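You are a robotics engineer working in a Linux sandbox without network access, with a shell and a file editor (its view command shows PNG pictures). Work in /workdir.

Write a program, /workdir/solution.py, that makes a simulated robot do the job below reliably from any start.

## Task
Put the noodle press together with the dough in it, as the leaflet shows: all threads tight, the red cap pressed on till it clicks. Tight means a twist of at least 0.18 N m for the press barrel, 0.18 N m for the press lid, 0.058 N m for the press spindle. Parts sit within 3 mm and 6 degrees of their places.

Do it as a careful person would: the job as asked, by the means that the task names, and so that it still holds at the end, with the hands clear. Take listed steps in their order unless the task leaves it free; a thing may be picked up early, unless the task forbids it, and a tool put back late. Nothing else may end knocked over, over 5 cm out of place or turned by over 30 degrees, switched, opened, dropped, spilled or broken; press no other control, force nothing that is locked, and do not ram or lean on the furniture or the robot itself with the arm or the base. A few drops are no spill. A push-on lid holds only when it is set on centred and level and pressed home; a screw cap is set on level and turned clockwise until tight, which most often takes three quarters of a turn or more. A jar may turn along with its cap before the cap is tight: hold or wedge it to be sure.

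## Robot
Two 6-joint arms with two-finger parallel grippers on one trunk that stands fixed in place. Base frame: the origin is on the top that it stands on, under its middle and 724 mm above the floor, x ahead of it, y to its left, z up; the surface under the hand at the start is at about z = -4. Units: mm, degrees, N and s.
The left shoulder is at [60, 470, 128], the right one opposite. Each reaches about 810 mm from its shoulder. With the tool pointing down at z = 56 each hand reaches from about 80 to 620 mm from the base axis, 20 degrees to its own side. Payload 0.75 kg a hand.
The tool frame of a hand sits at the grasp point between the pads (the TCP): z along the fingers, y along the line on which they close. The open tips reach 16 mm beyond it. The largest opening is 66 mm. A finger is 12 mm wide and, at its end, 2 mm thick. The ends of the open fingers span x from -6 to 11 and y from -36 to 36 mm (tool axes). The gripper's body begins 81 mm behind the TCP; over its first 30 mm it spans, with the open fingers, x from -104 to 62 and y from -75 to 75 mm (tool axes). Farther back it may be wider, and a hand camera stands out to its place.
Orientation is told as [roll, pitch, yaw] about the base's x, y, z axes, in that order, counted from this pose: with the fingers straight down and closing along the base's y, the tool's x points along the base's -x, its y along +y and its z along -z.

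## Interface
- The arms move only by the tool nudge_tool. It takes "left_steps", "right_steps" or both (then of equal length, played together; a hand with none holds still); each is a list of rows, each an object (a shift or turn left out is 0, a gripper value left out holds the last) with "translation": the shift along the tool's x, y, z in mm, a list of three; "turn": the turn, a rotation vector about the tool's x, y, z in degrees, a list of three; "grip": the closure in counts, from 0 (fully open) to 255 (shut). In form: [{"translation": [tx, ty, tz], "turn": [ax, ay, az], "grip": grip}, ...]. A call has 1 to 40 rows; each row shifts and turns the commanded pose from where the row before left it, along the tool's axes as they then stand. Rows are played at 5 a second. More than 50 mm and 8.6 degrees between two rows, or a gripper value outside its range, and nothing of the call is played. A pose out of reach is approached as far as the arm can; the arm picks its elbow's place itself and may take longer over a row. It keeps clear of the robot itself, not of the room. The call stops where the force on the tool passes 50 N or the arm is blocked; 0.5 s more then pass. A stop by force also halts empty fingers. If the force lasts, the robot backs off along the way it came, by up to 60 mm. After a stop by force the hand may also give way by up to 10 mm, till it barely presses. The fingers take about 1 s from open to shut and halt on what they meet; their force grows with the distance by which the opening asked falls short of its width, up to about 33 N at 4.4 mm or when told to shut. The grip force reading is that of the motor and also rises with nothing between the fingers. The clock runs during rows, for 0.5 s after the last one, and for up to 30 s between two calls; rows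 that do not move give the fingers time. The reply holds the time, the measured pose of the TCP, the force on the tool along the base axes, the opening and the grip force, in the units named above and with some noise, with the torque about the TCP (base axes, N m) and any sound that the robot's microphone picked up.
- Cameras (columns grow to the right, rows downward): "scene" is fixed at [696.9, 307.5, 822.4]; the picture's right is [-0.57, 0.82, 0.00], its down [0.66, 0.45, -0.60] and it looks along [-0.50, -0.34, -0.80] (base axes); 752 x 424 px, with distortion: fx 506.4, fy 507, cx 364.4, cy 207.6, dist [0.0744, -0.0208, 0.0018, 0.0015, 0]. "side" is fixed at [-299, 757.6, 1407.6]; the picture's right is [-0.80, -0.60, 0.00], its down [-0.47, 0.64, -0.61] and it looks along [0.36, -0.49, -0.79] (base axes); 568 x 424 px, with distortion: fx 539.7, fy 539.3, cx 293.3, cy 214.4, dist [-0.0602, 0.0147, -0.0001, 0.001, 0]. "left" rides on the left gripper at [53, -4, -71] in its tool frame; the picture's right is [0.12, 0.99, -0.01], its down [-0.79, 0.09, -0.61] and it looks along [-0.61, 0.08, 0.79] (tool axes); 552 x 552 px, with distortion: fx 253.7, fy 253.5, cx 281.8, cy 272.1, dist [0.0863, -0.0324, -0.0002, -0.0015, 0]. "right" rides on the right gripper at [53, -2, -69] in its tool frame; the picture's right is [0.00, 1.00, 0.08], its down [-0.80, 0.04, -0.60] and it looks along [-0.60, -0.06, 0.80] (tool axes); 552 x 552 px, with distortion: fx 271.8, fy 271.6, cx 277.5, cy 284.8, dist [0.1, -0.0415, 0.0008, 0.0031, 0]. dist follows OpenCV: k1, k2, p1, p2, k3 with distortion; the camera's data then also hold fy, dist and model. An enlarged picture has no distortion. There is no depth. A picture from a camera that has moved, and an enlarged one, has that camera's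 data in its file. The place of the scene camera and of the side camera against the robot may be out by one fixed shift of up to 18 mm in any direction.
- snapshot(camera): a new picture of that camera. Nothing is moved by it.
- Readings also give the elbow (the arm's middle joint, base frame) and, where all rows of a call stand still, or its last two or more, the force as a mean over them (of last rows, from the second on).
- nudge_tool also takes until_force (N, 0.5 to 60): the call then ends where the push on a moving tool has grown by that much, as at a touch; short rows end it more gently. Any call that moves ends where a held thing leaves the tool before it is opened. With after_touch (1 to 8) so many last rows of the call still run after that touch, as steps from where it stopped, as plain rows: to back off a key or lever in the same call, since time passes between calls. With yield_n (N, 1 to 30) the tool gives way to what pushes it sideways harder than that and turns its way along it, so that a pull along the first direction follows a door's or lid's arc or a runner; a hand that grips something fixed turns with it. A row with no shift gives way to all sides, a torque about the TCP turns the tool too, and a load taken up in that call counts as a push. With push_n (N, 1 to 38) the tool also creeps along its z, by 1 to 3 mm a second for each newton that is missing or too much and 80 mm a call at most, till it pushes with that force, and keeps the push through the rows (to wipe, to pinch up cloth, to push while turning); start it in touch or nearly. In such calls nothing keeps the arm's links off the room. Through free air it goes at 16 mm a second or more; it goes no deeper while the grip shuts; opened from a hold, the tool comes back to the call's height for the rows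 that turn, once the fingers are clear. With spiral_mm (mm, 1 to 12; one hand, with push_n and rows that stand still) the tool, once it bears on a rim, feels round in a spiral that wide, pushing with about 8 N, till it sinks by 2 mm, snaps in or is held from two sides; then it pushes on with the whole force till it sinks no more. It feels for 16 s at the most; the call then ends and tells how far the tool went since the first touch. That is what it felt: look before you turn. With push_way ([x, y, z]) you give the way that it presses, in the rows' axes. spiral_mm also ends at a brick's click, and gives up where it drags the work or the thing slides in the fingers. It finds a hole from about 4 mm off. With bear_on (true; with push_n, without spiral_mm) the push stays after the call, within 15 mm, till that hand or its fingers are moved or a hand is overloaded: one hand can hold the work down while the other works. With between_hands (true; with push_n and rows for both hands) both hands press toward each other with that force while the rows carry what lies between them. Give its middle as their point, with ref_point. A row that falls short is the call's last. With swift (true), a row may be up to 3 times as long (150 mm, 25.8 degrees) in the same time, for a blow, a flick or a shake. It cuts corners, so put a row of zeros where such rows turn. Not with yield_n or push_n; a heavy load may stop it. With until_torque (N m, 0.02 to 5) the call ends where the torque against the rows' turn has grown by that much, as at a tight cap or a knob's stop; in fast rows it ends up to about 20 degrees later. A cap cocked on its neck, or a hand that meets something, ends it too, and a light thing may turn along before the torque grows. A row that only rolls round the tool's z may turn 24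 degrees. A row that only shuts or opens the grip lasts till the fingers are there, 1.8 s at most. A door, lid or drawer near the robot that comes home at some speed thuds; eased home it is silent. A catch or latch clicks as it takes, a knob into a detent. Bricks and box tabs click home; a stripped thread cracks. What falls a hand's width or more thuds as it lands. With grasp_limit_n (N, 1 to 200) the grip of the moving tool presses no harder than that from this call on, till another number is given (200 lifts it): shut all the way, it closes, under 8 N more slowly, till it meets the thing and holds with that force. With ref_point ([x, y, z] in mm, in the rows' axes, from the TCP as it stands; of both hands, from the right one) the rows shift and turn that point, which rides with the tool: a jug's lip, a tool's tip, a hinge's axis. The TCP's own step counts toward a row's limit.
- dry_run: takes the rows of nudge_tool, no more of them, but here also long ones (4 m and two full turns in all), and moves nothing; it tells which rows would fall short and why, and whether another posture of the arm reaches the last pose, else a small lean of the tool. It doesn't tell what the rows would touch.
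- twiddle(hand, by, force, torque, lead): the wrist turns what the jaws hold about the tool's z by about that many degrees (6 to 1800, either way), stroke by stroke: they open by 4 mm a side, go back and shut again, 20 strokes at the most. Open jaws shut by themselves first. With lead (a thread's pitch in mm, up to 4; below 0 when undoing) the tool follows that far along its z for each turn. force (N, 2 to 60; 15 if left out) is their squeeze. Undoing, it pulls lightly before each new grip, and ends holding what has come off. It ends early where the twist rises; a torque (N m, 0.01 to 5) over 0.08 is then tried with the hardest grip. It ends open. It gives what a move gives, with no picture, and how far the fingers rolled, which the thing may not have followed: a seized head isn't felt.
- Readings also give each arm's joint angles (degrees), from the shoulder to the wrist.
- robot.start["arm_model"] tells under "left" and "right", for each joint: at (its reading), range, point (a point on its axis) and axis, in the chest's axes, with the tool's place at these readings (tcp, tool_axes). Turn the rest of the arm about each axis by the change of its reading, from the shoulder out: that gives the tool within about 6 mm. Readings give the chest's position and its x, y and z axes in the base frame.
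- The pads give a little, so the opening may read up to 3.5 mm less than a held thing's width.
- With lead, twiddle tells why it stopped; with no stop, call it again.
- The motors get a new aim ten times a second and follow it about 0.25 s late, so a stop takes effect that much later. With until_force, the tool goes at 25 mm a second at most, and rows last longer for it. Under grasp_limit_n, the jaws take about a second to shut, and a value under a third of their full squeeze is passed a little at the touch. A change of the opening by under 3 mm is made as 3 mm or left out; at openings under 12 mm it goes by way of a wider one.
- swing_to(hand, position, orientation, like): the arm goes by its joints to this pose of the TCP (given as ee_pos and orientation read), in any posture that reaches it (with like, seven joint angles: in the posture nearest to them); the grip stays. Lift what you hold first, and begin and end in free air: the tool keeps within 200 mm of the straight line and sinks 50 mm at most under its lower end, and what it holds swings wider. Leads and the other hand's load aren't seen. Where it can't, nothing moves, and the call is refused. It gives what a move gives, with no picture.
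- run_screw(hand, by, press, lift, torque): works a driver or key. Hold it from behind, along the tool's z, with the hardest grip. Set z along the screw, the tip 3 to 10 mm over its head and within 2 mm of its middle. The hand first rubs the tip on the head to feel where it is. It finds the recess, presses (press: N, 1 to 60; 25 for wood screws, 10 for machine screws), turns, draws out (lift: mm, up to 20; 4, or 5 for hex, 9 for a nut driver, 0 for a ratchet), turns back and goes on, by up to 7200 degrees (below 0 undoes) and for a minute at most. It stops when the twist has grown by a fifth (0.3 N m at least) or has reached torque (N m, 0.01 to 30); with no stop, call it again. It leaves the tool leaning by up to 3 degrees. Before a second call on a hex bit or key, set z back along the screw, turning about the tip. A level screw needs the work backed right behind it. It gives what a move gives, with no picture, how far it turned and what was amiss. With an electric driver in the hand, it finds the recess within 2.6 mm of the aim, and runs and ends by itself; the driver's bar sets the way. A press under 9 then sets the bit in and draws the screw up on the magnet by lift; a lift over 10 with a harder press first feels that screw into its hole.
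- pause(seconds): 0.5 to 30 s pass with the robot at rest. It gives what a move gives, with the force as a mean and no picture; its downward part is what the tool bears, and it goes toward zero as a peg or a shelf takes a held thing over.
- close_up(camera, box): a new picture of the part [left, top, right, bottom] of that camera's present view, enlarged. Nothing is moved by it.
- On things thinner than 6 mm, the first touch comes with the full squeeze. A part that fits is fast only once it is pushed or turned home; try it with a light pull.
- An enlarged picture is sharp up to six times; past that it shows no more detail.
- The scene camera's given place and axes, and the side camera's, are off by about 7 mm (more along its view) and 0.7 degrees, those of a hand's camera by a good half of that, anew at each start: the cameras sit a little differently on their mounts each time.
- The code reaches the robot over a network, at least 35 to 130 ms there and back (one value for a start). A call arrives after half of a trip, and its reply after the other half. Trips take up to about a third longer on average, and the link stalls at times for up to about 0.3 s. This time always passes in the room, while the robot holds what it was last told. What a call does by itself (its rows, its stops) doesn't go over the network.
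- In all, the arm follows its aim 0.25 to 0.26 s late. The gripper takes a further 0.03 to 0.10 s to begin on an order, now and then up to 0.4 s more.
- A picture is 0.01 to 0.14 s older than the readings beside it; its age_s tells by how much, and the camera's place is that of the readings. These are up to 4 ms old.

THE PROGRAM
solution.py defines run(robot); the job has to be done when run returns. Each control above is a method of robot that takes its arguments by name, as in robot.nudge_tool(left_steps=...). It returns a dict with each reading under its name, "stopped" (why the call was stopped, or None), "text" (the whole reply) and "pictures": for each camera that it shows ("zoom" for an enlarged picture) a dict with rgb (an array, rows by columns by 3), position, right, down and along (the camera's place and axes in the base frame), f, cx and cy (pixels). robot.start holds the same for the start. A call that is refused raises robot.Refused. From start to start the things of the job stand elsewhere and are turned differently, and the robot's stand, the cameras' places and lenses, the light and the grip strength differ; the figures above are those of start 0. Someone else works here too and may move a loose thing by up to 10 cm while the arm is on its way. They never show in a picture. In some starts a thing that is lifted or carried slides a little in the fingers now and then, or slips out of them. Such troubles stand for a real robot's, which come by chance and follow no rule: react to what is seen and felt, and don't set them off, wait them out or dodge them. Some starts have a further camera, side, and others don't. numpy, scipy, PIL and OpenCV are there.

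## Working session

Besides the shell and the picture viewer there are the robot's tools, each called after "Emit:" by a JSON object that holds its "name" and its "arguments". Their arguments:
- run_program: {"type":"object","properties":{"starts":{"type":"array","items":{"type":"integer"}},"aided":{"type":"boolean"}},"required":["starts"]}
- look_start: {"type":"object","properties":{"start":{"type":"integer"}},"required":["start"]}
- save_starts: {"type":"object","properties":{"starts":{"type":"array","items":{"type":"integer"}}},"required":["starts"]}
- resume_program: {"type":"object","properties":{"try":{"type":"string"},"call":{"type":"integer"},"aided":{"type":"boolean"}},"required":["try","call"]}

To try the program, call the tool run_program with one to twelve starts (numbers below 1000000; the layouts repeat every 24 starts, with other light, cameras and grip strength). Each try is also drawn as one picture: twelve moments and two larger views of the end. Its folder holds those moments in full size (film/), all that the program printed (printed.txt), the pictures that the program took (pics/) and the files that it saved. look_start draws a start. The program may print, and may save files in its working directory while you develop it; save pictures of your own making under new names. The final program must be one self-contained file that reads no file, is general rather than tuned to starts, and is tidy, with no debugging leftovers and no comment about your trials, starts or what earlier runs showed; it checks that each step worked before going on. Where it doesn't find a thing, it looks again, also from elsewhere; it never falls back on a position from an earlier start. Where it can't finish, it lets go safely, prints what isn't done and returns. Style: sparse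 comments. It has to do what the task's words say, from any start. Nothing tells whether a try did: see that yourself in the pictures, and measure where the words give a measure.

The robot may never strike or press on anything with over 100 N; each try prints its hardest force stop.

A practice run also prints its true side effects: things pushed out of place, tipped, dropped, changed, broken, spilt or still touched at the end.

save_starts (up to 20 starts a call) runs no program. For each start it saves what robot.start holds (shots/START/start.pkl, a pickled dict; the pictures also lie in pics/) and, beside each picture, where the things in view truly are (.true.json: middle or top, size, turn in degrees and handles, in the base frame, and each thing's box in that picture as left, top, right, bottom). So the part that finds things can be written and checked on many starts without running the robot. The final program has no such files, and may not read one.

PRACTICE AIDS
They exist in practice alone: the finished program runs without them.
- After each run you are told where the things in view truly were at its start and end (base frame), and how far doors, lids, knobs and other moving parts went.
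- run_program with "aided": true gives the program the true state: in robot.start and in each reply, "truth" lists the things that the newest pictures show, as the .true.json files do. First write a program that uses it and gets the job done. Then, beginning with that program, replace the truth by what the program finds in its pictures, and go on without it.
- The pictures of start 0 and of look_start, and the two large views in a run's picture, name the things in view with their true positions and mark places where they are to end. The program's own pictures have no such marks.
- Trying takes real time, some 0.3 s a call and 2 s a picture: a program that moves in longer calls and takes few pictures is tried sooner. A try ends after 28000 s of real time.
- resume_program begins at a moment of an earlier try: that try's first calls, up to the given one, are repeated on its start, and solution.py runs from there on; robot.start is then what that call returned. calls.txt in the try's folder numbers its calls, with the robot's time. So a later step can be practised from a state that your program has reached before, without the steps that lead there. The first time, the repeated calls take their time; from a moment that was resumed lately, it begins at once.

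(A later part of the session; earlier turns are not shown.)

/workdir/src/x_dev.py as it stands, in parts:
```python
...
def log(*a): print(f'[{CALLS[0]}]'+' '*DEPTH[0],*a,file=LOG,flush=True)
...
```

Emit:
{"name": "run_program", "arguments": {"starts": [67,68,69,70,71,72,73,74], "aided": true}}

```text
start 67: the program ran to its end; ended at 668 s after 240 calls; force stops 0; side effects: none; picture: runs/025_start67/film.png
truly, at the start (base frame, mm): noodle press stand middle [311.0, 29.0, 39.0], turned 101.0 degrees; brass noodle die middle [190.0, 168.0, 8.0], turned 107.0 degrees; noodle dough middle [362.0, -83.0, 27.0], turned 61.0 degrees; white piston middle [256.0, 298.0, 16.0], turned 21.0 degrees; black cross handle middle [314.0, -287.0, 18.0], turned -78.0 degrees; press barrel middle [450.0, 301.0, 31.0], turned -76.0 degrees; press lid middle [502.0, -327.0, 18.0], turned -91.0 degrees; press spindle middle [444.0, -308.0, 47.0], turned -99.0 degrees; red end cap middle [207.0, -152.0, 11.0], turned 0.0 degrees; beech board middle [349.0, -35.0, 8.0], turned -87.0 degrees; noodle press leaflet middle [613.0, -36.0, 125.0], turned -87.0 degrees
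truly, at the end (base frame, mm): noodle press stand middle [310.0, 26.0, 39.0], turned 101.0 degrees; brass noodle die middle [191.0, 168.0, 8.0], turned 107.0 degrees; noodle dough middle [325.0, -156.0, 22.0], turned -27.0 degrees; white piston middle [256.0, 298.0, 16.0], turned 21.0 degrees; black cross handle middle [314.0, -287.0, 18.0], turned -78.0 degrees; press barrel middle [274.0, -103.0, 49.0], turned 161.0 degrees; press lid middle [502.0, -327.0, 18.0], turned -91.0 degrees; press spindle middle [444.0, -308.0, 47.0], turned -99.0 degrees; red end cap middle [207.0, -152.0, 11.0], turned 0.0 degrees; napkin middle [629.0, 429.0, 13.0], its own corners [[592.0, 311.0, 2.0], [625.0, 392.0, -7.0], [659.0, 521.0, -7.0], [579.0, 402.0, 18.0]], 17% lying open
Setback: the dough is not where it was
Setback: there is no way to move the barrel
Setback: there is no way to move the barrel
Setback: the right arm was stopped: stopped in row 7 (right hand): the held thing left the tool; the commanded pose is now the measured one
Setback: there is no way to move the barrel
Setback: there is no way to move the barrel
Setback: there is no way to move the barrel
Not done: die, barrel, dough, piston, lid, spindle, handle, cap not fitted.
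calls 240 real 842

start 68: the program ran to its end; ended at 1094 s after 563 calls; force stops 1, the hardest at 50 N; side effects: none; picture: runs/025_start68/film.png
truly, at the start (base frame, mm): noodle press stand middle [321.0, 12.0, 40.0], turned -76.0 degrees; brass noodle die middle [131.0, 56.0, 10.0], turned 56.0 degrees; noodle dough middle [331.0, 169.0, 29.0], turned 178.0 degrees; white piston middle [232.0, 176.0, 18.0], turned 23.0 degrees; black cross handle middle [255.0, -249.0, 19.0], turned -94.0 degrees; press barrel middle [295.0, 299.0, 33.0], turned -91.0 degrees; press lid middle [384.0, -295.0, 20.0], turned -127.0 degrees; press spindle middle [347.0, -233.0, 48.0], turned 153.0 degrees; red end cap middle [116.0, 127.0, 13.0], turned -149.0 degrees; beech board middle [269.0, -6.0, 10.0], turned -86.0 degrees; noodle press leaflet middle [535.0, 3.0, 127.0], turned -86.0 degrees
truly, at the end (base frame, mm): noodle press stand middle [322.0, -98.0, 40.0], turned 106.0 degrees; brass noodle die middle [321.0, -99.0, 76.0], turned -27.0 degrees; noodle dough middle [321.0, -98.0, 104.0], turned 101.0 degrees; white piston middle [322.0, -98.0, 140.0], turned -35.0 degrees; black cross handle middle [321.0, -99.0, 222.0], turned 106.0 degrees; press barrel middle [322.0, -98.0, 108.0], turned 88.0 degrees; press lid middle [322.0, -98.0, 156.0], turned -74.0 degrees; press spindle middle [322.0, -98.0, 195.0], turned 16.0 degrees; red end cap middle [322.0, -98.0, 236.0], turned -35.0 degrees; napkin middle [542.0, 469.0, 15.0], its own corners [[507.0, 350.0, 4.0], [538.0, 431.0, -5.0], [570.0, 561.0, -5.0], [493.0, 440.0, 20.0]], 17% lying open
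Setback: the right arm was stopped: stopped in row 5 (right hand): the force on the tool passed its limit at 50 N (the readings are from after the stop); the commanded pose is now the measured one
Setback: the barrel was not found
The noodle press is assembled.
calls 563 real 1544

start 69: the program ran to its end; ended at 1095 s after 558 calls; force stops 0; side effects: none; picture: runs/025_start69/film.png
truly, at the start (base frame, mm): noodle press stand middle [359.0, -29.0, 41.0], turned 20.0 degrees; brass noodle die middle [228.0, 264.0, 11.0], turned 18.0 degrees; noodle dough middle [433.0, 350.0, 30.0], turned 107.0 degrees; white piston middle [236.0, 363.0, 18.0], turned -92.0 degrees; black cross handle middle [247.0, -221.0, 20.0], turned 81.0 degrees; press barrel middle [432.0, 233.0, 34.0], turned 97.0 degrees; press lid middle [379.0, -169.0, 20.0], turned -45.0 degrees; press spindle middle [362.0, -265.0, 49.0], turned 62.0 degrees; red end cap middle [242.0, -136.0, 14.0], turned -147.0 degrees; beech board middle [314.0, -1.0, 11.0], turned -97.0 degrees; noodle press leaflet middle [581.0, -63.0, 127.0], turned -97.0 degrees
truly, at the end (base frame, mm): noodle press stand middle [224.0, -74.0, 41.0], turned 8.0 degrees; brass noodle die middle [224.0, -75.0, 77.0], turned 19.0 degrees; noodle dough middle [224.0, -75.0, 106.0], turned 65.0 degrees; white piston middle [225.0, -74.0, 142.0], turned -13.0 degrees; black cross handle middle [224.0, -75.0, 225.0], turned 154.0 degrees; press barrel middle [224.0, -74.0, 110.0], turned 147.0 degrees; press lid middle [224.0, -74.0, 158.0], turned -90.0 degrees; press spindle middle [224.0, -74.0, 198.0], turned -116.0 degrees; red end cap middle [224.0, -74.0, 240.0], turned -43.0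 degrees; napkin middle [674.0, 393.0, 16.0], its own corners [[618.0, 283.0, 4.0], [663.0, 357.0, -5.0], [719.0, 479.0, -5.0], [620.0, 375.0, 21.0]], 17% lying open
Setback: the left arm was stopped: stopped in row 7 (left hand): the held thing left the tool; the commanded pose is now the measured one
Setback: the left arm was stopped: stopped in row 11 (left hand): the held thing left the tool; the commanded pose is now the measured one
The noodle press is assembled.
calls 558 real 1513

start 70: the program ran to its end; ended at 1068 s after 570 calls; force stops 2, the hardest at 50 N; side effects: none; picture: runs/025_start70/film.png
truly, at the start (base frame, mm): noodle press stand middle [370.0, 15.0, 42.0], turned -75.0 degrees; brass noodle die middle [186.0, 228.0, 10.0], turned -58.0 degrees; noodle dough middle [332.0, 187.0, 30.0], turned -98.0 degrees; white piston middle [244.0, 14.0, 18.0], turned 109.0 degrees; black cross handle middle [350.0, -278.0, 20.0], turned 96.0 degrees; press barrel middle [414.0, 325.0, 34.0], turned 36.0 degrees; press lid middle [447.0, -154.0, 20.0], turned -16.0 degrees; press spindle middle [457.0, -265.0, 51.0], turned 167.0 degrees; red end cap middle [198.0, 52.0, 13.0], turned -107.0 degrees; beech board middle [353.0, -33.0, 10.0], turned -83.0 degrees; noodle press leaflet middle [621.0, -1.0, 126.0], turned -83.0 degrees
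truly, at the end (base frame, mm): noodle press stand middle [282.0, -110.0, 42.0], turned -78.0 degrees; brass noodle die middle [282.0, -109.0, 80.0], turned -163.0 degrees; noodle dough middle [281.0, -110.0, 110.0], turned -82.0 degrees; white piston middle [282.0, -110.0, 148.0], turned 89.0 degrees; black cross handle middle [282.0, -110.0, 235.0], turned -13.0 degrees; press barrel middle [282.0, -110.0, 115.0], turned -27.0 degrees; press lid middle [282.0, -110.0, 165.0], turned -60.0 degrees; press spindle middle [282.0, -110.0, 207.0], turned 165.0 degrees; red end cap middle [282.0, -110.0, 251.0], turned 80.0 degrees; napkin middle [606.0, 464.0, 14.0], its own corners [[578.0, 343.0, 3.0], [605.0, 426.0, -6.0], [630.0, 558.0, -6.0], [559.0, 433.0, 19.0]], 17% lying open
Setback: the right arm was stopped: stopped in row 7 (right hand): the force on the tool passed its limit at 50 N (the readings are from after the stop); the commanded pose is now the measured one
Setback: the right arm was stopped: stopped in row 4 (right hand): the force on the tool passed its limit at 50 N (the readings are from after the stop); the commanded pose is now the measured one
The noodle press is assembled.
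calls 570 real 1540

start 71: the program ran to its end; ended at 1357 s after 562 calls; force stops 0; side effects: none; picture: runs/025_start71/film.png
truly, at the start (base frame, mm): noodle press stand middle [381.0, -54.0, 37.0], turned 79.0 degrees; brass noodle die middle [266.0, 83.0, 7.0], turned 105.0 degrees; noodle dough middle [436.0, 268.0, 26.0], turned 173.0 degrees; white piston middle [265.0, 268.0, 14.0], turned -73.0 degrees; black cross handle middle [310.0, -295.0, 16.0], turned 78.0 degrees; press barrel middle [513.0, 216.0, 28.0], turned -70.0 degrees; press lid middle [394.0, -370.0, 16.0], turned 67.0 degrees; press spindle middle [441.0, -331.0, 45.0], turned -25.0 degrees; red end cap middle [250.0, -164.0, 10.0], turned -168.0 degrees; beech board middle [364.0, -72.0, 7.0], turned -91.0 degrees; noodle press leaflet middle [628.0, -90.0, 123.0], turned -91.0 degrees
truly, at the end (base frame, mm): noodle press stand middle [414.0, -193.0, 37.0], turned 55.0 degrees; brass noodle die middle [413.0, -193.0, 73.0], turned 88.0 degrees; noodle dough middle [436.0, 268.0, 26.0], turned 173.0 degrees; white piston middle [265.0, 268.0, 14.0], turned -73.0 degrees; black cross handle middle [310.0, -295.0, 16.0], turned 78.0 degrees; press barrel middle [267.0, -21.0, 47.0], turned 141.0 degrees; press lid middle [394.0, -370.0, 16.0], turned 67.0 degrees; press spindle middle [441.0, -331.0, 45.0], turned -25.0 degrees; red end cap middle [250.0, -164.0, 10.0], turned -168.0 degrees; napkin middle [674.0, 373.0, 11.0], its own corners [[630.0, 257.0, 0.0], [667.0, 336.0, -9.0], [710.0, 463.0, -9.0], [623.0, 349.0, 16.0]], 17% lying open; beech board middle [364.0, -72.0, 7.0], turned -91.0 degrees
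Setback: the right arm has no free way
Setback: the right arm was stopped: stopped in row 5 (right hand): the held thing left the tool; the commanded pose is now the measured one
Setback: the right arm was stopped: stopped in row 5 (right hand): the held thing left the tool; the commanded pose is now the measured one
Setback: the barrel was not found
Setback: the barrel was not found
Setback: the barrel was not found
Setback: the barrel was not found
Setback: the barrel was not found
Setback: the barrel was not found
Setback: the barrel was not found
Not done: barrel, dough, piston, lid, spindle, handle, cap not fitted.
calls 562 real 1711

start 72: the program ran to its end; ended at 1014 s after 553 calls; force stops 0; side effects: none; picture: runs/025_start72/film.png
truly, at the start (base frame, mm): noodle press stand middle [399.0, -136.0, 42.0], turned -6.0 degrees; brass noodle die middle [240.0, -102.0, 12.0], turned -10.0 degrees; noodle dough middle [354.0, 313.0, 30.0], turned -97.0 degrees; white piston middle [220.0, 215.0, 19.0], turned -142.0 degrees; black cross handle middle [345.0, -275.0, 21.0], turned 83.0 degrees; press barrel middle [318.0, 236.0, 34.0], turned -105.0 degrees; press lid middle [379.0, 137.0, 21.0], turned -150.0 degrees; press spindle middle [454.0, -255.0, 50.0], turned 60.0 degrees; red end cap middle [273.0, -237.0, 14.0], turned -34.0 degrees; beech board middle [360.0, -31.0, 12.0], turned -86.0 degrees; noodle press leaflet middle [632.0, -47.0, 128.0], turned -87.0 degrees
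truly, at the end (base frame, mm): noodle press stand middle [370.0, -127.0, 42.0], turned -20.0 degrees; brass noodle die middle [370.0, -127.0, 77.0], turned 126.0 degrees; noodle dough middle [370.0, -127.0, 106.0], turned -173.0 degrees; white piston middle [370.0, -126.0, 141.0], turned -177.0 degrees; black cross handle middle [370.0, -127.0, 224.0], turned 118.0 degrees; press barrel middle [370.0, -127.0, 110.0], turned -49.0 degrees; press lid middle [370.0, -127.0, 158.0], turned 131.0 degrees; press spindle middle [370.0, -127.0, 197.0], turned 115.0 degrees; red end cap middle [370.0, -127.0, 239.0], turned 26.0 degrees; napkin middle [628.0, 441.0, 16.0], its own corners [[594.0, 322.0, 5.0], [624.0, 403.0, -4.0], [655.0, 533.0, -4.0], [579.0, 412.0, 21.0]], 17% lying open
Setback: the left arm was stopped: stopped in row 7 (left hand): the held thing left the tool; the commanded pose is now the measured one
The noodle press is assembled.
calls 553 real 1454

start 73: the program ran to its end; ended at 1154 s after 628 calls; force stops 0; side effects: none; picture: runs/025_start73/film.png
truly, at the start (base frame, mm): noodle press stand middle [402.0, -17.0, 38.0], turned -30.0 degrees; brass noodle die middle [271.0, 133.0, 8.0], turned 33.0 degrees; noodle dough middle [326.0, -157.0, 27.0], turned 34.0 degrees; white piston middle [240.0, 238.0, 16.0], turned 157.0 degrees; black cross handle middle [328.0, -301.0, 17.0], turned -85.0 degrees; press barrel middle [401.0, 197.0, 31.0], turned 72.0 degrees; press lid middle [500.0, -319.0, 18.0], turned 106.0 degrees; press spindle middle [443.0, -331.0, 46.0], turned -158.0 degrees; red end cap middle [287.0, -26.0, 11.0], turned 147.0 degrees; beech board middle [346.0, -62.0, 8.0], turned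 -85.0 degrees; noodle press leaflet middle [633.0, -38.0, 125.0], turned -83.0 degrees
truly, at the end (base frame, mm): noodle press stand middle [412.0, -197.0, 38.0], turned -55.0 degrees; brass noodle die middle [412.0, -197.0, 74.0], turned 5.0 degrees; noodle dough middle [409.0, -197.0, 103.0], turned 99.0 degrees; white piston middle [413.0, -197.0, 139.0], turned 116.0 degrees; black cross handle middle [412.0, -197.0, 222.0], turned 64.0 degrees; press barrel middle [412.0, -197.0, 107.0], turned 142.0 degrees; press lid middle [412.0, -197.0, 155.0], turned -46.0 degrees; press spindle middle [412.0, -197.0, 195.0], turned 154.0 degrees; red end cap middle [412.0, -197.0, 237.0], turned -120.0 degrees; napkin middle [630.0, 422.0, 13.0], its own corners [[597.0, 302.0, 1.0], [627.0, 384.0, -8.0], [656.0, 515.0, -8.0], [581.0, 393.0, 18.0]], 17% lying open; beech board middle [345.0, -62.0, 8.0], turned -85.0 degrees
Setback: the right arm was stopped: stopped in row 7 (right hand): the held thing left the tool; the commanded pose is now the measured one
Setback: the right arm was stopped: stopped in row 7 (right hand): the held thing left the tool; the commanded pose is now the measured one
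Setback: the right arm was stopped: stopped in row 7 (right hand): the held thing left the tool; the commanded pose is now the measured one
The noodle press is assembled.
calls 628 real 1550

start 74: the program ran to its end; ended at 1083 s after 587 calls; force stops 0; side effects: none; picture: runs/025_start74/film.png
truly, at the start (base frame, mm): noodle press stand middle [343.0, -61.0, 47.0], turned 5.0 degrees; brass noodle die middle [214.0, 89.0, 16.0], turned -26.0 degrees; noodle dough middle [482.0, 29.0, 36.0], turned -49.0 degrees; white piston middle [222.0, 204.0, 24.0], turned -62.0 degrees; black cross handle middle [316.0, -269.0, 26.0], turned 90.0 degrees; press barrel middle [451.0, 265.0, 40.0], turned -63.0 degrees; press lid middle [370.0, -181.0, 26.0], turned -115.0 degrees; press spindle middle [421.0, -266.0, 56.0], turned 99.0 degrees; red end cap middle [278.0, 153.0, 19.0], turned 11.0 degrees; beech board middle [357.0, -27.0, 16.0], turned -90.0 degrees; noodle press leaflet middle [621.0, -41.0, 133.0], turned -90.0 degrees
truly, at the end (base frame, mm): noodle press stand middle [261.0, -112.0, 47.0], turned -18.0 degrees; brass noodle die middle [261.0, -113.0, 84.0], turned -49.0 degrees; noodle dough middle [262.0, -114.0, 113.0], turned -71.0 degrees; white piston middle [260.0, -112.0, 150.0], turned -88.0 degrees; black cross handle middle [261.0, -113.0, 236.0], turned -48.0 degrees; press barrel middle [261.0, -112.0, 118.0], turned -158.0 degrees; press lid middle [261.0, -112.0, 167.0], turned -86.0 degrees; press spindle middle [261.0, -112.0, 208.0], turned -141.0 degrees; red end cap middle [261.0, -112.0, 252.0], turned 179.0 degrees; napkin middle [661.0, 422.0, 21.0], its own corners [[618.0, 306.0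, 9.0], [655.0, 385.0, 0.0], [696.0, 512.0, 0.0], [610.0, 398.0, 26.0]], 17% lying open
Setback: the barrel is not where it was
Setback: the cap is not in its place
The noodle press is assembled.
calls 587 real 1586
```

```bash
cd /workdir; python tools/rs.py 025 | cut -c1-120; grep -v 'fit s=\|glide\|gap\|settle\|-> ' runs/025_start67/log.txt | awk -F'[][]' '$2>=58 && $2<=175' | grep -v 'find \(cap\|die\|stand\|pist\|lid\|hand\|spin\)' | cut -c1-130 | uniq | head -70
```

```text
== 67 (L19) FAIL after [] 240 calls 667.6 s
    85 take right dough | the dough is not where it was
    105 survey | there is no way to move the barrel
    125 survey | there is no way to move the barrel
    171 take right stand | row 7: the held thing left the tool
    192 survey | there is no way to move the barrel
    212 survey | there is no way to move the barrel
    232 survey | there is no way to move the barrel
== 68 (L20) OK 563 calls 1094.1 s
    100 set_down right stand | row 5: the force on the tool passed its limit at 50 N
    176 look_on_press barrel | the barrel was not found
== 69 (L21) OK 558 calls 1094.8 s
    120 take left die | row 7: the held thing left the tool
    151 set_down left die | row 11: the held thing left the tool
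== 70 (L22) OK 570 calls 1068.0 s
    98 set_down right stand | row 7: the force on the tool passed its limit at 50 N
    102 set_down right stand | row 4: the force on the tool passed its limit at 50 N
== 71 (L23) FAIL after ['die'] 562 calls 1357.2 s
    109 set_down right stand | the right arm has no free way
    167 set_down right stand | row 5: the held thing left the tool
    218 set_down right stand | row 5: the held thing left the tool
    302 look_on_press barrel | the barrel was not found
    344 look_on_press barrel | the barrel was not found
    386 look_on_press barrel | the barrel was not found
    428 look_on_press barrel | the barrel was not found
    470 look_on_press barrel | the barrel was not found
== 72 (L0) OK 553 calls 1014.3 s
    278 set_down left lid | row 7: the held thing left the tool
== 73 (L1) OK 628 calls 1154.4 s
    473 insert handle | row 7: the held thing left the tool
    503 take right handle | row 7: the held thing left the tool
    532 take right handle | row 7: the held thing left the tool
== 74 (L2) OK 587 calls 1082.9 s
    66 take left barrel | the barrel is not where it was
    563 insert cap | the cap is not in its place
[61]  find barrel [-3. -8.  4.] tilt 92/93 marks 0.59 0.49 229
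[61]  find dough [ 17. -14.   8.] tilt 0/0 marks 0.84 0.73 233
[61] scale 0.944 0.948 level 10.1 [4.0, 74.0] <[347.1 -33.1   0. ] z[0. 0.] h3>
[61] SAVED ready call 61 real 256
[61] fit die
[61]  place_stand
[61]   site [ 404.41 -180.52   10.13]
[61]   move barrel
[61]    take left barrel (50,54,-70.46,10,3.00)
[64]     locate left barrel 12
[70]     TRUE barrel [451.0, 302.0, 31.0] -62.0 93 
[71]     TRUE barrel [451.0, 301.0, 39.0] -87.0 93 
[72]     held True <[40.2 -0.  35.1] z[-53.9   0.1] h-1>
[72]    set_down left <[ 270.7 -107.    10.1] z[0. 0.] h160>
[73]     TRUE barrel [288.0, -108.0, 70.0] 159.0 5 
[74]     held True <[40.6 -0.1 36.6] z[-54.7   0.2] h-1>
[75]     TRUE barrel [274.0, -102.0, 54.0] 159.0 4 
[76]     TRUE barrel [274.0, -104.0, 50.0] 159.0 4 
[76]     let_go left 66.00
[78]      TRUE barrel [274.0, -103.0, 49.0] 161.0 0 
[79]     locate left barrel 10
[80]   site [ 404.41 -180.52   10.13]
[80]   move dough
[80]    take right dough (36,39,0,0,3.00)
[83]     TRUE dough [325.0, -156.0, 22.0] -27.0 90 
[83]     locate right dough 12
[84]     locate right dough 45
[85]     !! the dough is not where it was
[85]    !! the dough is not where it was
[85]   !! the dough is not where it was
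[85]  !! the dough is not where it was
[85] come_clear
[93] survey
[105]  find barrel [268. 231.  -2.] tilt 99/0 marks 0.00 0.55 369
[105]  find dough [-79. 445.  20.] tilt 2/90 marks 0.67 0.72 370
[105] fit die
[105]  place_stand
[105]   site [ 393.93 -171.02   10.13]
[105]   move barrel
[105]    !! there is no way to move the barrel
[105]   !! there is no way to move the barrel
[105]  !! there is no way to move the barrel
[105] come_clear
[113] survey
[125]  find barrel [269. 231.  -4.] tilt 98/0 marks 0.00 0.53 443
[125]  find dough [-79. 444.  20.] tilt 1/90 marks 0.69 0.71 445
[125] fit die
[125]  place_stand
[125]   site [ 393.93 -171.02   10.13]
[125]   move barrel
[125]    !! there is no way to move the barrel
[125]   !! there is no way to move the barrel
[125]  !! there is no way to move the barrel
[125] come_clear
[133] survey
[145]  find barrel LOST  marks 0.40 0.39 519
[145]  find dough [-79. 444.  19.] tilt 3/90 marks 0.71 0.73 520
[151]  find barrel LOST  marks 0.00 0.29 555
[163]  find barrel LOST  marks 0.00 0.21 587
[163] fit die
[163]  place_stand
[163]   site [ 393.93 -171.02   10.13]
[163]   move stand (50,[ 393.93 -171.02   10.13])
[163]    take right stand (66.50,52.60,-20,0,3.00)
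[166]     locate right stand 12
[171]     TRUE stand [310.0, 26.0, 39.0] 101.0 0 
[171]     ## nudge_tool stopped in row 7 (right hand): the held thing left the tool; the commanded pose is now the measured one
[171]     !! the right arm was stopped: stopped in row 7 (right hand): the held thing left the tool; the commanded pose is now the
[171]    !! the right arm was stopped: stopped in row 7 (right hand): the held thing left the tool; the commanded pose is now the 
[171]   !! the right arm was stopped: stopped in row 7 (right hand): the held thing left the tool; the commanded pose is now the m
```

```bash
cd /workdir && cat > tools/lg.sh <<'E'
#!/bin/bash
# lg.sh RUN_START from to [grep -v pattern]
awk -F'[][]' -v a=$2 -v b=$3 '$2>=a && $2<=b' /workdir/runs/${1/_/_start}/log.txt | grep -v "${4:-XXXX}" | sed 's/ (the readings.*//; s/; the commanded.*//; s/\] \+/] /; s/  */ /g' | uniq | cut -c1-${W:-150}
E
chmod +x tools/lg.sh; tools/lg.sh 025_68 94 106 '!!\|fit s\|->'; echo; tools/lg.sh 025_70 92 108 '!!\|fit s\|->'; echo; tools/lg.sh 025_71 160 168 '!!\|fit s\|->';  echo; tools/lg.sh 025_67 166 171 '!!\|fit s\|->'
```

```text
[95] glide miss [-0.93 0.37 -0.62] <[317. 8.1 95.3] z[-0.1 -0.2] h40> F[9.3, 16.6, 0.8] M[-0.03, 0.12, 0.12] gap 66.0 0.1N
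[96] glide miss [-0.12 -0.95 -0.95] <[316.1 9.3 83.7] z[0.1 0.2] h40> F[7.4, 11.3, 1.3] M[-0.05, 0.09, -0.08] gap 66.0 0.0N
[96] settle True 1 [-0.12 -0.95 -0.95 -0.24 0.09 0.04]
[97] gap (0,200) <[316.1 9. 83.6] z[0.1 0.1] h40> F[1.86, 2.15, 0.59] M[0.28, 0.1, -0.08] gap 49.3 33.4N
[98] TRUE stand [320.0, 10.0, 61.0] -76.0 1 
[98] glide miss [0.72 2.14 3.85] <[315.5 7. 104.4] z[-0.2 -0.8] h40> F[-3.0, -6.6, -14.0] M[0.14, 0.07, 0.04] gap 49.3 32.8N
[99] held True <[ 2.6 0.4 77.2] z[-0. -0.1] h40>
[99] set_down right <[ 191.3 -114. 6.2] z[0. 0.] h80>
[100] TRUE stand [310.0, -7.0, 58.0] -76.0 5 
[100] ## nudge_tool stopped in row 5 (right hand): the force on the tool passed its limit at 50 N
[100] come_clear
[101] held True <[ 2.5 0.4 77.2] z[-0. -0.1] h40>
[102] TRUE stand [311.0, -5.0, 56.0] -77.0 5 
[103] TRUE stand [305.0, -17.0, 88.0] -76.0 6 
[103] set_down right <[320.4 -95.8 6.2] z[0. 0.] h60>
[104] TRUE stand [321.0, -97.0, 63.0] 124.0 1 
[105] held True <[ 2.5 0.4 77.1] z[-0. -0.1] h40>
[106] TRUE stand [322.0, -96.0, 50.0] 124.0 0 
[106] glide miss [ 0.22 0.66 -2.13] <[321.7 -94.4 93.4] z[-0. -0.3] h-120> F[1.5, 0.9, -5.3] M[0.05, 0.09, 0.04] gap 49.3 33.1N

[92] glide miss [ 0.2 -0.21 -1.79] <[363.8 18. 88.6] z[ 9.7 17. ] h-120> F[4.7, 8.5, 1.0] M[-0.19, 0.01, 0.03] gap 65.8 0.1N
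[93] glide miss [0.4 0.31 4.08] <[363.6 17.5 91.8] z[ 9.7 16.9] h-120> F[0.8, 1.0, -5.2] M[0.1, -0.04, -0.04] gap 65.8 0.0N
[94] glide miss [0.62 0.26 0.86] <[363.4 17.5 86. ] z[ 9.7 17. ] h-120> F[0.3, 0.9, 3.5] M[-0.14, 0.1, 0.02] gap 65.8 0.1N
[94] settle True 5 [ 0.62 0.26 0.86 -0.04 -0.07 -0.03]
[95] gap (0,200) <[364. 17.6 85.5] z[ 9.8 17.1] h-120> F[0.76, 2.06, 4.32] M[-0.27, -0.1, -0.01] gap 52.6 32.7N
[96] TRUE stand [367.0, 10.0, 48.0] -75.0 1 
[96] glide miss [ 2.31 4.91 19.33] <[361.9 13.1 91.2] z[ 8.8 15.4] h-120> F[2.4, 2.6, -15.1] M[0.01, -0.08, 0.05] gap 52.6 32.7N
[97] held True <[23.9 -0.1 76.2] z[-18.8 0.2] h-119>
[97] set_down right <[ 271.9 -128. 6. ] z[0. 0.] h-120>
[98] TRUE stand [355.0, -5.0, 95.0] -73.0 8 
[98] ## nudge_tool stopped in row 7 (right hand): the force on the tool passed its limit at 50 N
[98] come_clear
[99] held True <[23.9 -0.1 76.1] z[-18.8 0.2] h-119>
[101] TRUE stand [348.0, -16.0, 106.0] -73.0 11 
[101] set_down right <[ 309.2 -103.4 6. ] z[0. 0.] h-120>
[102] TRUE stand [340.0, -29.0, 107.0] -73.0 12 
[102] ## nudge_tool stopped in row 4 (right hand): the force on the tool passed its limit at 50 N
[102] come_clear
[103] TRUE stand [341.0, -28.0, 106.0] -73.0 11 
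[103] held True <[19.5 0. 77.5] z[-15.2 0.1] h-119>
[105] TRUE stand [330.0, -43.0, 136.0] -72.0 12 
[105] set_down right <[ 279.4 -107. 6. ] z[0. 0.] h-120>
[106] TRUE stand [282.0, -109.0, 71.0] -75.0 6 
[107] held True <[18.4 0. 77.9] z[-14.3 0. ] h-119>
[108] TRUE stand [281.0, -114.0, 50.0] -75.0 0 
[108] glide miss [1.13 2.37 0.23] <[ 277.5 -110.7 93.8] z[ 7.2 12.3] h-120> F[-5.2, -10.8, -10.7] M[0.1, -0.04, 0.1] gap 52.6 33.0N

[160] glide miss [-0.56 -0.38 -1.22] <[ 429. -140.6 96.4] z[-0.1 0.3] h-140> F[1.8, 1.9, 3.6] M[-0.01, 0.09, -0.12] gap 65.9 0.1N
[161] glide miss [-0.77 -0.46 -1.27] <[ 429.2 -140.6 84.4] z[-0.1 0.3] h-140> F[1.3, 1.4, 4.1] M[-0.05, 0.09, 0.12] gap 65.9 0.0N
[162] glide miss [0.32 1.39 2.89] <[ 428.2 -142.3 89.2] z[-0.2 -0. ] h-140> F[0.9, 0.6, -5.4] M[0.02, -0.05, 0.08] gap 65.9 0.1N
[163] glide miss [-0.4 0.79 0.24] <[ 428.8 -141.8 82.9] z[0.1 0.3] h-140> F[2.4, 1.3, 3.2] M[-0.03, 0.08, 0.12] gap 65.9 0.0N
[163] settle True 3 [-0.4 0.79 0.24 -0.26 0.11 0.15]
[164] gap (0,200) <[ 428.2 -141.3 82.6] z[0.1 0.3] h-140> F[1.02, -0.29, 3.39] M[0.32, 0.13, 0.07] gap 50.2 33.0N
[165] TRUE stand [415.0, -154.0, 50.0] 59.0 1 
[165] glide miss [ 3.6 2.99 13.32] <[ 424.7 -144.2 93.7] z[-1.2 -0.8] h-140> F[0.8, 0.7, -14.9] M[0.0, -0.07, 0.07] gap 50.2 32.9N
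[166] held True <[ 2.1 -0.4 76.9] z[0.4 0.3] h-140>
[166] set_down right <[ 422.1 -194.2 5.3] z[0. 0.] h40>
[167] TRUE stand [417.0, -167.0, 37.0] 59.0 0 
[167] ## nudge_tool stopped in row 5 (right hand): the held thing left the tool
[167] come_clear
[167] held False <[ 2.1 -0.4 76.9] z[0.4 0.3] h-140>

[166] locate right stand 12
[168] glide miss [ 0.02 0.18 -1.81] <[310. 24. 101.9] z[ 9.8 17. ] h-120> F[-0.1, 1.3, 3.0] M[-0.08, 0.06, -0.09] gap 65.1 0.1N
[169] glide miss [-0.41 0.25 -0.9 ] <[310.4 23.9 89. ] z[ 9.8 16.9] h-120> F[-0.8, 1.5, 3.6] M[-0.07, 0.05, -0.07] gap 65.1 0.0N
[169] settle True 1 [-0.41 0.25 -0.9 0.03 -0.03 0.03]
[170] gap (0,200) <[310.5 24. 88.8] z[ 9.9 17. ] h-120> F[1.13, 3.43, 6.07] M[-0.08, 0.25, -0.02] gap 50.0 33.1N
[171] TRUE stand [310.0, 26.0, 39.0] 101.0 0 
[171] ## nudge_tool stopped in row 7 (right hand): the held thing left the tool
[171] come_clear
[171] held False <[24.9 0.1 74.6] z[-19.7 -0.1] h-118>
```

```bash
cd /workdir && tools/lg.sh 025_73 464 474 '!!\|->'; echo; tools/lg.sh 025_73 497 504 '!!\|->\|find'; echo; tools/lg.sh 025_69 115 121 '!!\|fit s\|->';  echo; tools/lg.sh 025_74 550 563 '!!\|->'
```

```text
[464] locate right handle 12
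[465] fit s=0.85 n=290 [ 0.14 -1.95 4.87 2.46 -7.41 0.54] <[ 334.9 -296.5 13.3] z[-13.6 -1.2] h95>
[465] fit s=0.85 n=290 [ 0. -0. 0.01 0.03 7.76 0. ] <[ 335. -296.5 13.3] z[-13.8 -1.2] h95>
[466] glide miss [-0.42 -0.25 1.4 ] <[ 330.6 -293.7 42.6] z[13.4 1.4] h-85> F[5.7, 3.1, -2.5] M[-0.07, 0.11, 0.03] gap 36.5 0.1N
[467] glide miss [1.55 0.26 0.54] <[ 328.5 -294.2 31.5] z[13.8 1.5] h-85> F[2.0, -0.4, 3.8] M[-0.09, 0.12, 0.03] gap 36.5 0.0N
[468] glide miss [ 0.2 -0.74 0.41] <[ 329.9 -293.2 40.6] z[13.7 1.4] h-84> F[-1.6, 0.9, -5.7] M[0.03, -0.09, -0.04] gap 36.5 0.1N
[469] glide miss [ 0.81 0.3 -0.54] <[ 329.3 -294.2 32.6] z[13.5 1.1] h-85> F[0.6, 0.1, 2.6] M[-0.12, 0.1, 0.01] gap 36.5 0.0N
[469] settle True 3 [ 0.81 0.3 -0.54 0.12 -0.01 -0.08]
[470] gap (0,200) <[ 328.9 -293.8 32.3] z[13.4 1.2] h-85> F[-1.33, 0.24, 2.17] M[-0.01, -0.08, -0.02] gap 19.2 32.7N
[471] TRUE handle [326.0, -301.0, 41.0] -85.0 16 
[471] glide miss [ 0. -1.2 0.77] <[ 328.9 -292.7 56.6] z[13.4 1.6] h-85> F[-0.6, 0.8, -5.5] M[0.05, -0.06, -0.02] gap 19.2 33.3N
[472] fit s=0.89 n=254 [ 0.77 -0.17 -0.64 1.58 0.5 0.21] <[ 334. -296.1 37.5] z[-15.1 -1.1] h95>
[472] held True <[ 4. -0.3 19.2] z[-0.5 1.7] h-180>
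[472] insert handle
[472] offer 115 0.50
[473] TRUE handle [293.0, -299.0, 10.0] -83.0 0 
[473] ## nudge_tool stopped in row 7 (right hand): the held thing left the tool
[473] come_clear
[473] held False <[ 4. -0.3 19.2] z[-0.5 1.7] h-180>

[497] gap (35.65) <[ 449.1 -218.6 301. ] z[13.9 0.2] h-0> F[-5.34, -3.11, -2.8] M[0.01, 0.13, -0.07] gap 35.8 0.1N
[498] locate right handle 12
[499] fit s=0.85 n=284 [-0.55 -0.73 1.42 -0.16 0.42 0.02] <[ 298.7 -293.8 5.7] z[0.4 0.2] h97>
[499] fit s=0.85 n=284 [ 0.45 0.27 -0.86 -0.15 0.36 0.62] <[ 298.7 -293.8 5.7] z[0.4 0.1] h97>
[499] fit s=0.85 n=284 [ 0. 0. -0.01 -0. 8.02 -0. ] <[ 298.7 -293.8 5.7] z[0.4 0.2] h97>
[500] glide miss [-0.29 -0.97 -0.89] <[ 298.6 -290.2 38.7] z[0. 0.] h-83> F[-0.4, 2.3, 3.4] M[-0.01, 0.13, -0.11] gap 35.8 0.2N
[501] glide miss [0.33 0.11 0.66] <[ 298. -291.2 25.1] z[-0. -0.1] h-83> F[0.9, 1.7, 2.2] M[0.0, 0.11, -0.06] gap 35.8 0.2N
[501] settle True 1 [ 0.33 0.11 0.66 0.08 -0.01 -0.01]
[502] gap (0,200) <[ 298.1 -291.6 25. ] z[-0.1 -0. ] h-83> F[0.4, 2.26, 2.5] M[-0.08, -0.08, -0.05] gap 19.2 32.9N
[503] TRUE handle [285.0, -299.0, 10.0] -89.0 0 
[503] ## nudge_tool stopped in row 7 (right hand): the held thing left the tool
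[503] come_clear
[503] held False <[ 2.6 -0. 18.5] z[0. 0.1] h-180>

[115] locate left die 12
[117] glide miss [-1.03 -0.57 0.03] <[227.4 264.7 39.1] z[ 0.3 -0.1] h120> F[0.3, -1.9, 4.5] M[0.1, 0.03, -0.16] gap 59.4 0.1N
[118] glide miss [ 0.33 -0.11 0.26] <[226.1 264.2 26.9] z[-0. 0.2] h120> F[1.6, 0.3, 3.6] M[0.08, 0.07, -0.12] gap 59.4 0.1N
[118] settle True 1 [ 0.33 -0.11 0.26 -0.17 -0.04 -0.06]
[119] gap (0,200) <[226.2 264.1 26.6] z[0. 0.1] h120> F[2.28, -0.99, 4.48] M[0.14, 0.13, -0.09] gap 42.0 33.2N
[120] ## nudge_tool stopped in row 7 (left hand): the held thing left the tool
[120] come_clear
[120] held False <[ 2.9 -0. 19.6] z[0.1 0.1] h120>

[550] TRUE cap [261.0, -113.0, 252.0] -176.0 1 
[558] let_go right 34.57
[560] gap (34.57) <[ 263.9 -112.1 258.9] z[1.3 1.5] h35> F[-1.87, -3.75, -3.25] M[0.08, 0.03, 0.01] gap 34.6 0.1N
[561] glide miss [-0.37 -0.91 -0.91] <[ 263.5 -112.2 296.8] z[1.3 1.6] h35> F[-5.3, -8.5, -7.2] M[0.06, -0.06, -0.06] gap 34.6 0.0N
[561] seated cap
[561] locate_press right 10
[562] fit s=0.87 n=817 [ 0.5 0.04 -0.51 -0.24 0.13 -0.09] <[ 264.8 -111.4 165.5] z[0.1 0.2] h-140>
[562] locate right cap 8
[563] fit s=0.51 n=97 [-0.06 -1.07 -0.01 0. 0. 0. ] <[ 264. -112.3 240.9] z[ 0. -0.] h174>
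[563] fit s=0.61 n=77 [-0.09 -0.66 -0.03 0. -0. -0. ] <[ 259.9 -114.6 241.7] z[21.8 12.6] h171>
[563] SEAT cap [-2.11 -1.85 -2.89] across 1.47 along 3.75 tilt 26.0
[563] come_clear
```

```bash
cd /workdir
ls runs/025_start67/pics | wc -l; ls runs/025_start67/pics | sed -n 100,106p; cat runs/025_start67/pics/$(ls runs/025_start67/pics | grep json | sed -n 50p) | head -c 700; echo; du -sh runs; df -h . | tail -1; tools/lg.sh 025_67 61 61 | head -9;  tools/lg.sh 025_67 105 105 | head -9; grep -h 'find barrel' runs/025_start{68,70,71}/log.txt | cut -c1-80 | head -14
```

```text
206
128_zoom.png
140_zoom.json
140_zoom.png
141_zoom.json
141_zoom.png
143_zoom.json
143_zoom.png
{"position": [481.8, -225.8, 370.3], "right": [0.0354, -0.997, -0.0679], "down": [-0.9162, -0.0596, 0.3964], "along": [-0.3993, 0.0481, -0.9156], "f": 438.4, "cx": 93.3, "cy": 420.2, "age_s": 0.044}
2.2G	runs
/dev/vda        252G  3.7G   78G   5% /
[61] find cap [-4. -2. 2.] tilt 2/0 marks 0.76 0.00 194
[61] find die [ 5. -4. 9.] tilt 2/0 marks 0.67 0.27 198
[61] find stand [-5. -2. 4.] tilt 0/0 marks 0.64 0.13 203
[61] find piston [ -2. -19. 3.] tilt 2/0 marks 0.67 0.33 205
[61] find lid [-1. 2. 7.] tilt 0/0 marks 0.75 0.43 209
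[61] find barrel [-3. -8. 4.] tilt 92/93 marks 0.59 0.49 229
[61] find dough [ 17. -14. 8.] tilt 0/0 marks 0.84 0.73 233
[61] find handle [-2. -2. 2.] tilt 8/15 marks 0.61 0.22 250
[61] find spindle [-4. -1. 5.] tilt 2/0 marks 0.45 0.32 256
[105] find cap [-4. -3. 1.] tilt 2/0 marks 0.74 0.00 355
[105] find die [ 4. -3. 9.] tilt 2/0 marks 0.70 0.33 356
[105] find stand [-5. -3. 4.] tilt 0/0 marks 0.64 0.12 359
[105] find piston [ -1. -19. 5.] tilt 2/0 marks 0.69 0.19 360
[105] find lid [-1. 2. 6.] tilt 1/0 marks 0.75 0.43 362
[105] find barrel [268. 231. -2.] tilt 99/0 marks 0.00 0.55 369
[105] find dough [-79. 445. 20.] tilt 2/90 marks 0.67 0.72 370
[105] find handle [-2. -3. 1.] tilt 9/15 marks 0.61 0.22 375
[105] find spindle [-4. -1. 5.] tilt 2/0 marks 0.44 0.36 377
[22]  find barrel [-9.  4. -5.] tilt 94/93 marks 0.54 0.42 101
[67]  find barrel [-4. -2. -4.] tilt 93/93 marks 0.58 0.44 256
[128]  find barrel LOST  marks 0.00 0.42 433
[134]  find barrel LOST  marks 0.44 0.34 475
[146]  find barrel LOST  marks 0.33 0.28 508
[196]  find barrel LOST  marks 0.00 0.43 603
[202]  find barrel [ 1. -0. -1.] tilt 1/0 marks 0.53 0.28 640
[22]  find barrel [-27. -28.  -2.] tilt 96/93 marks 0.70 0.45 100
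[67]  find barrel [-3.  7. -1.] tilt 92/93 marks 0.63 0.44 256
[130]  find barrel [-7.  5.  3.] tilt 0/0 marks 0.60 0.43 448
[22]  find barrel [-14. -12.  -3.] tilt 88/90 marks 0.64 0.36 97
[63]  find barrel [ 3. -1. -3.] tilt 91/90 marks 0.67 0.35 293
[137]  find barrel LOST  marks 0.00 0.37 507
[143]  find barrel LOST  marks 0.32 0.27 547
```

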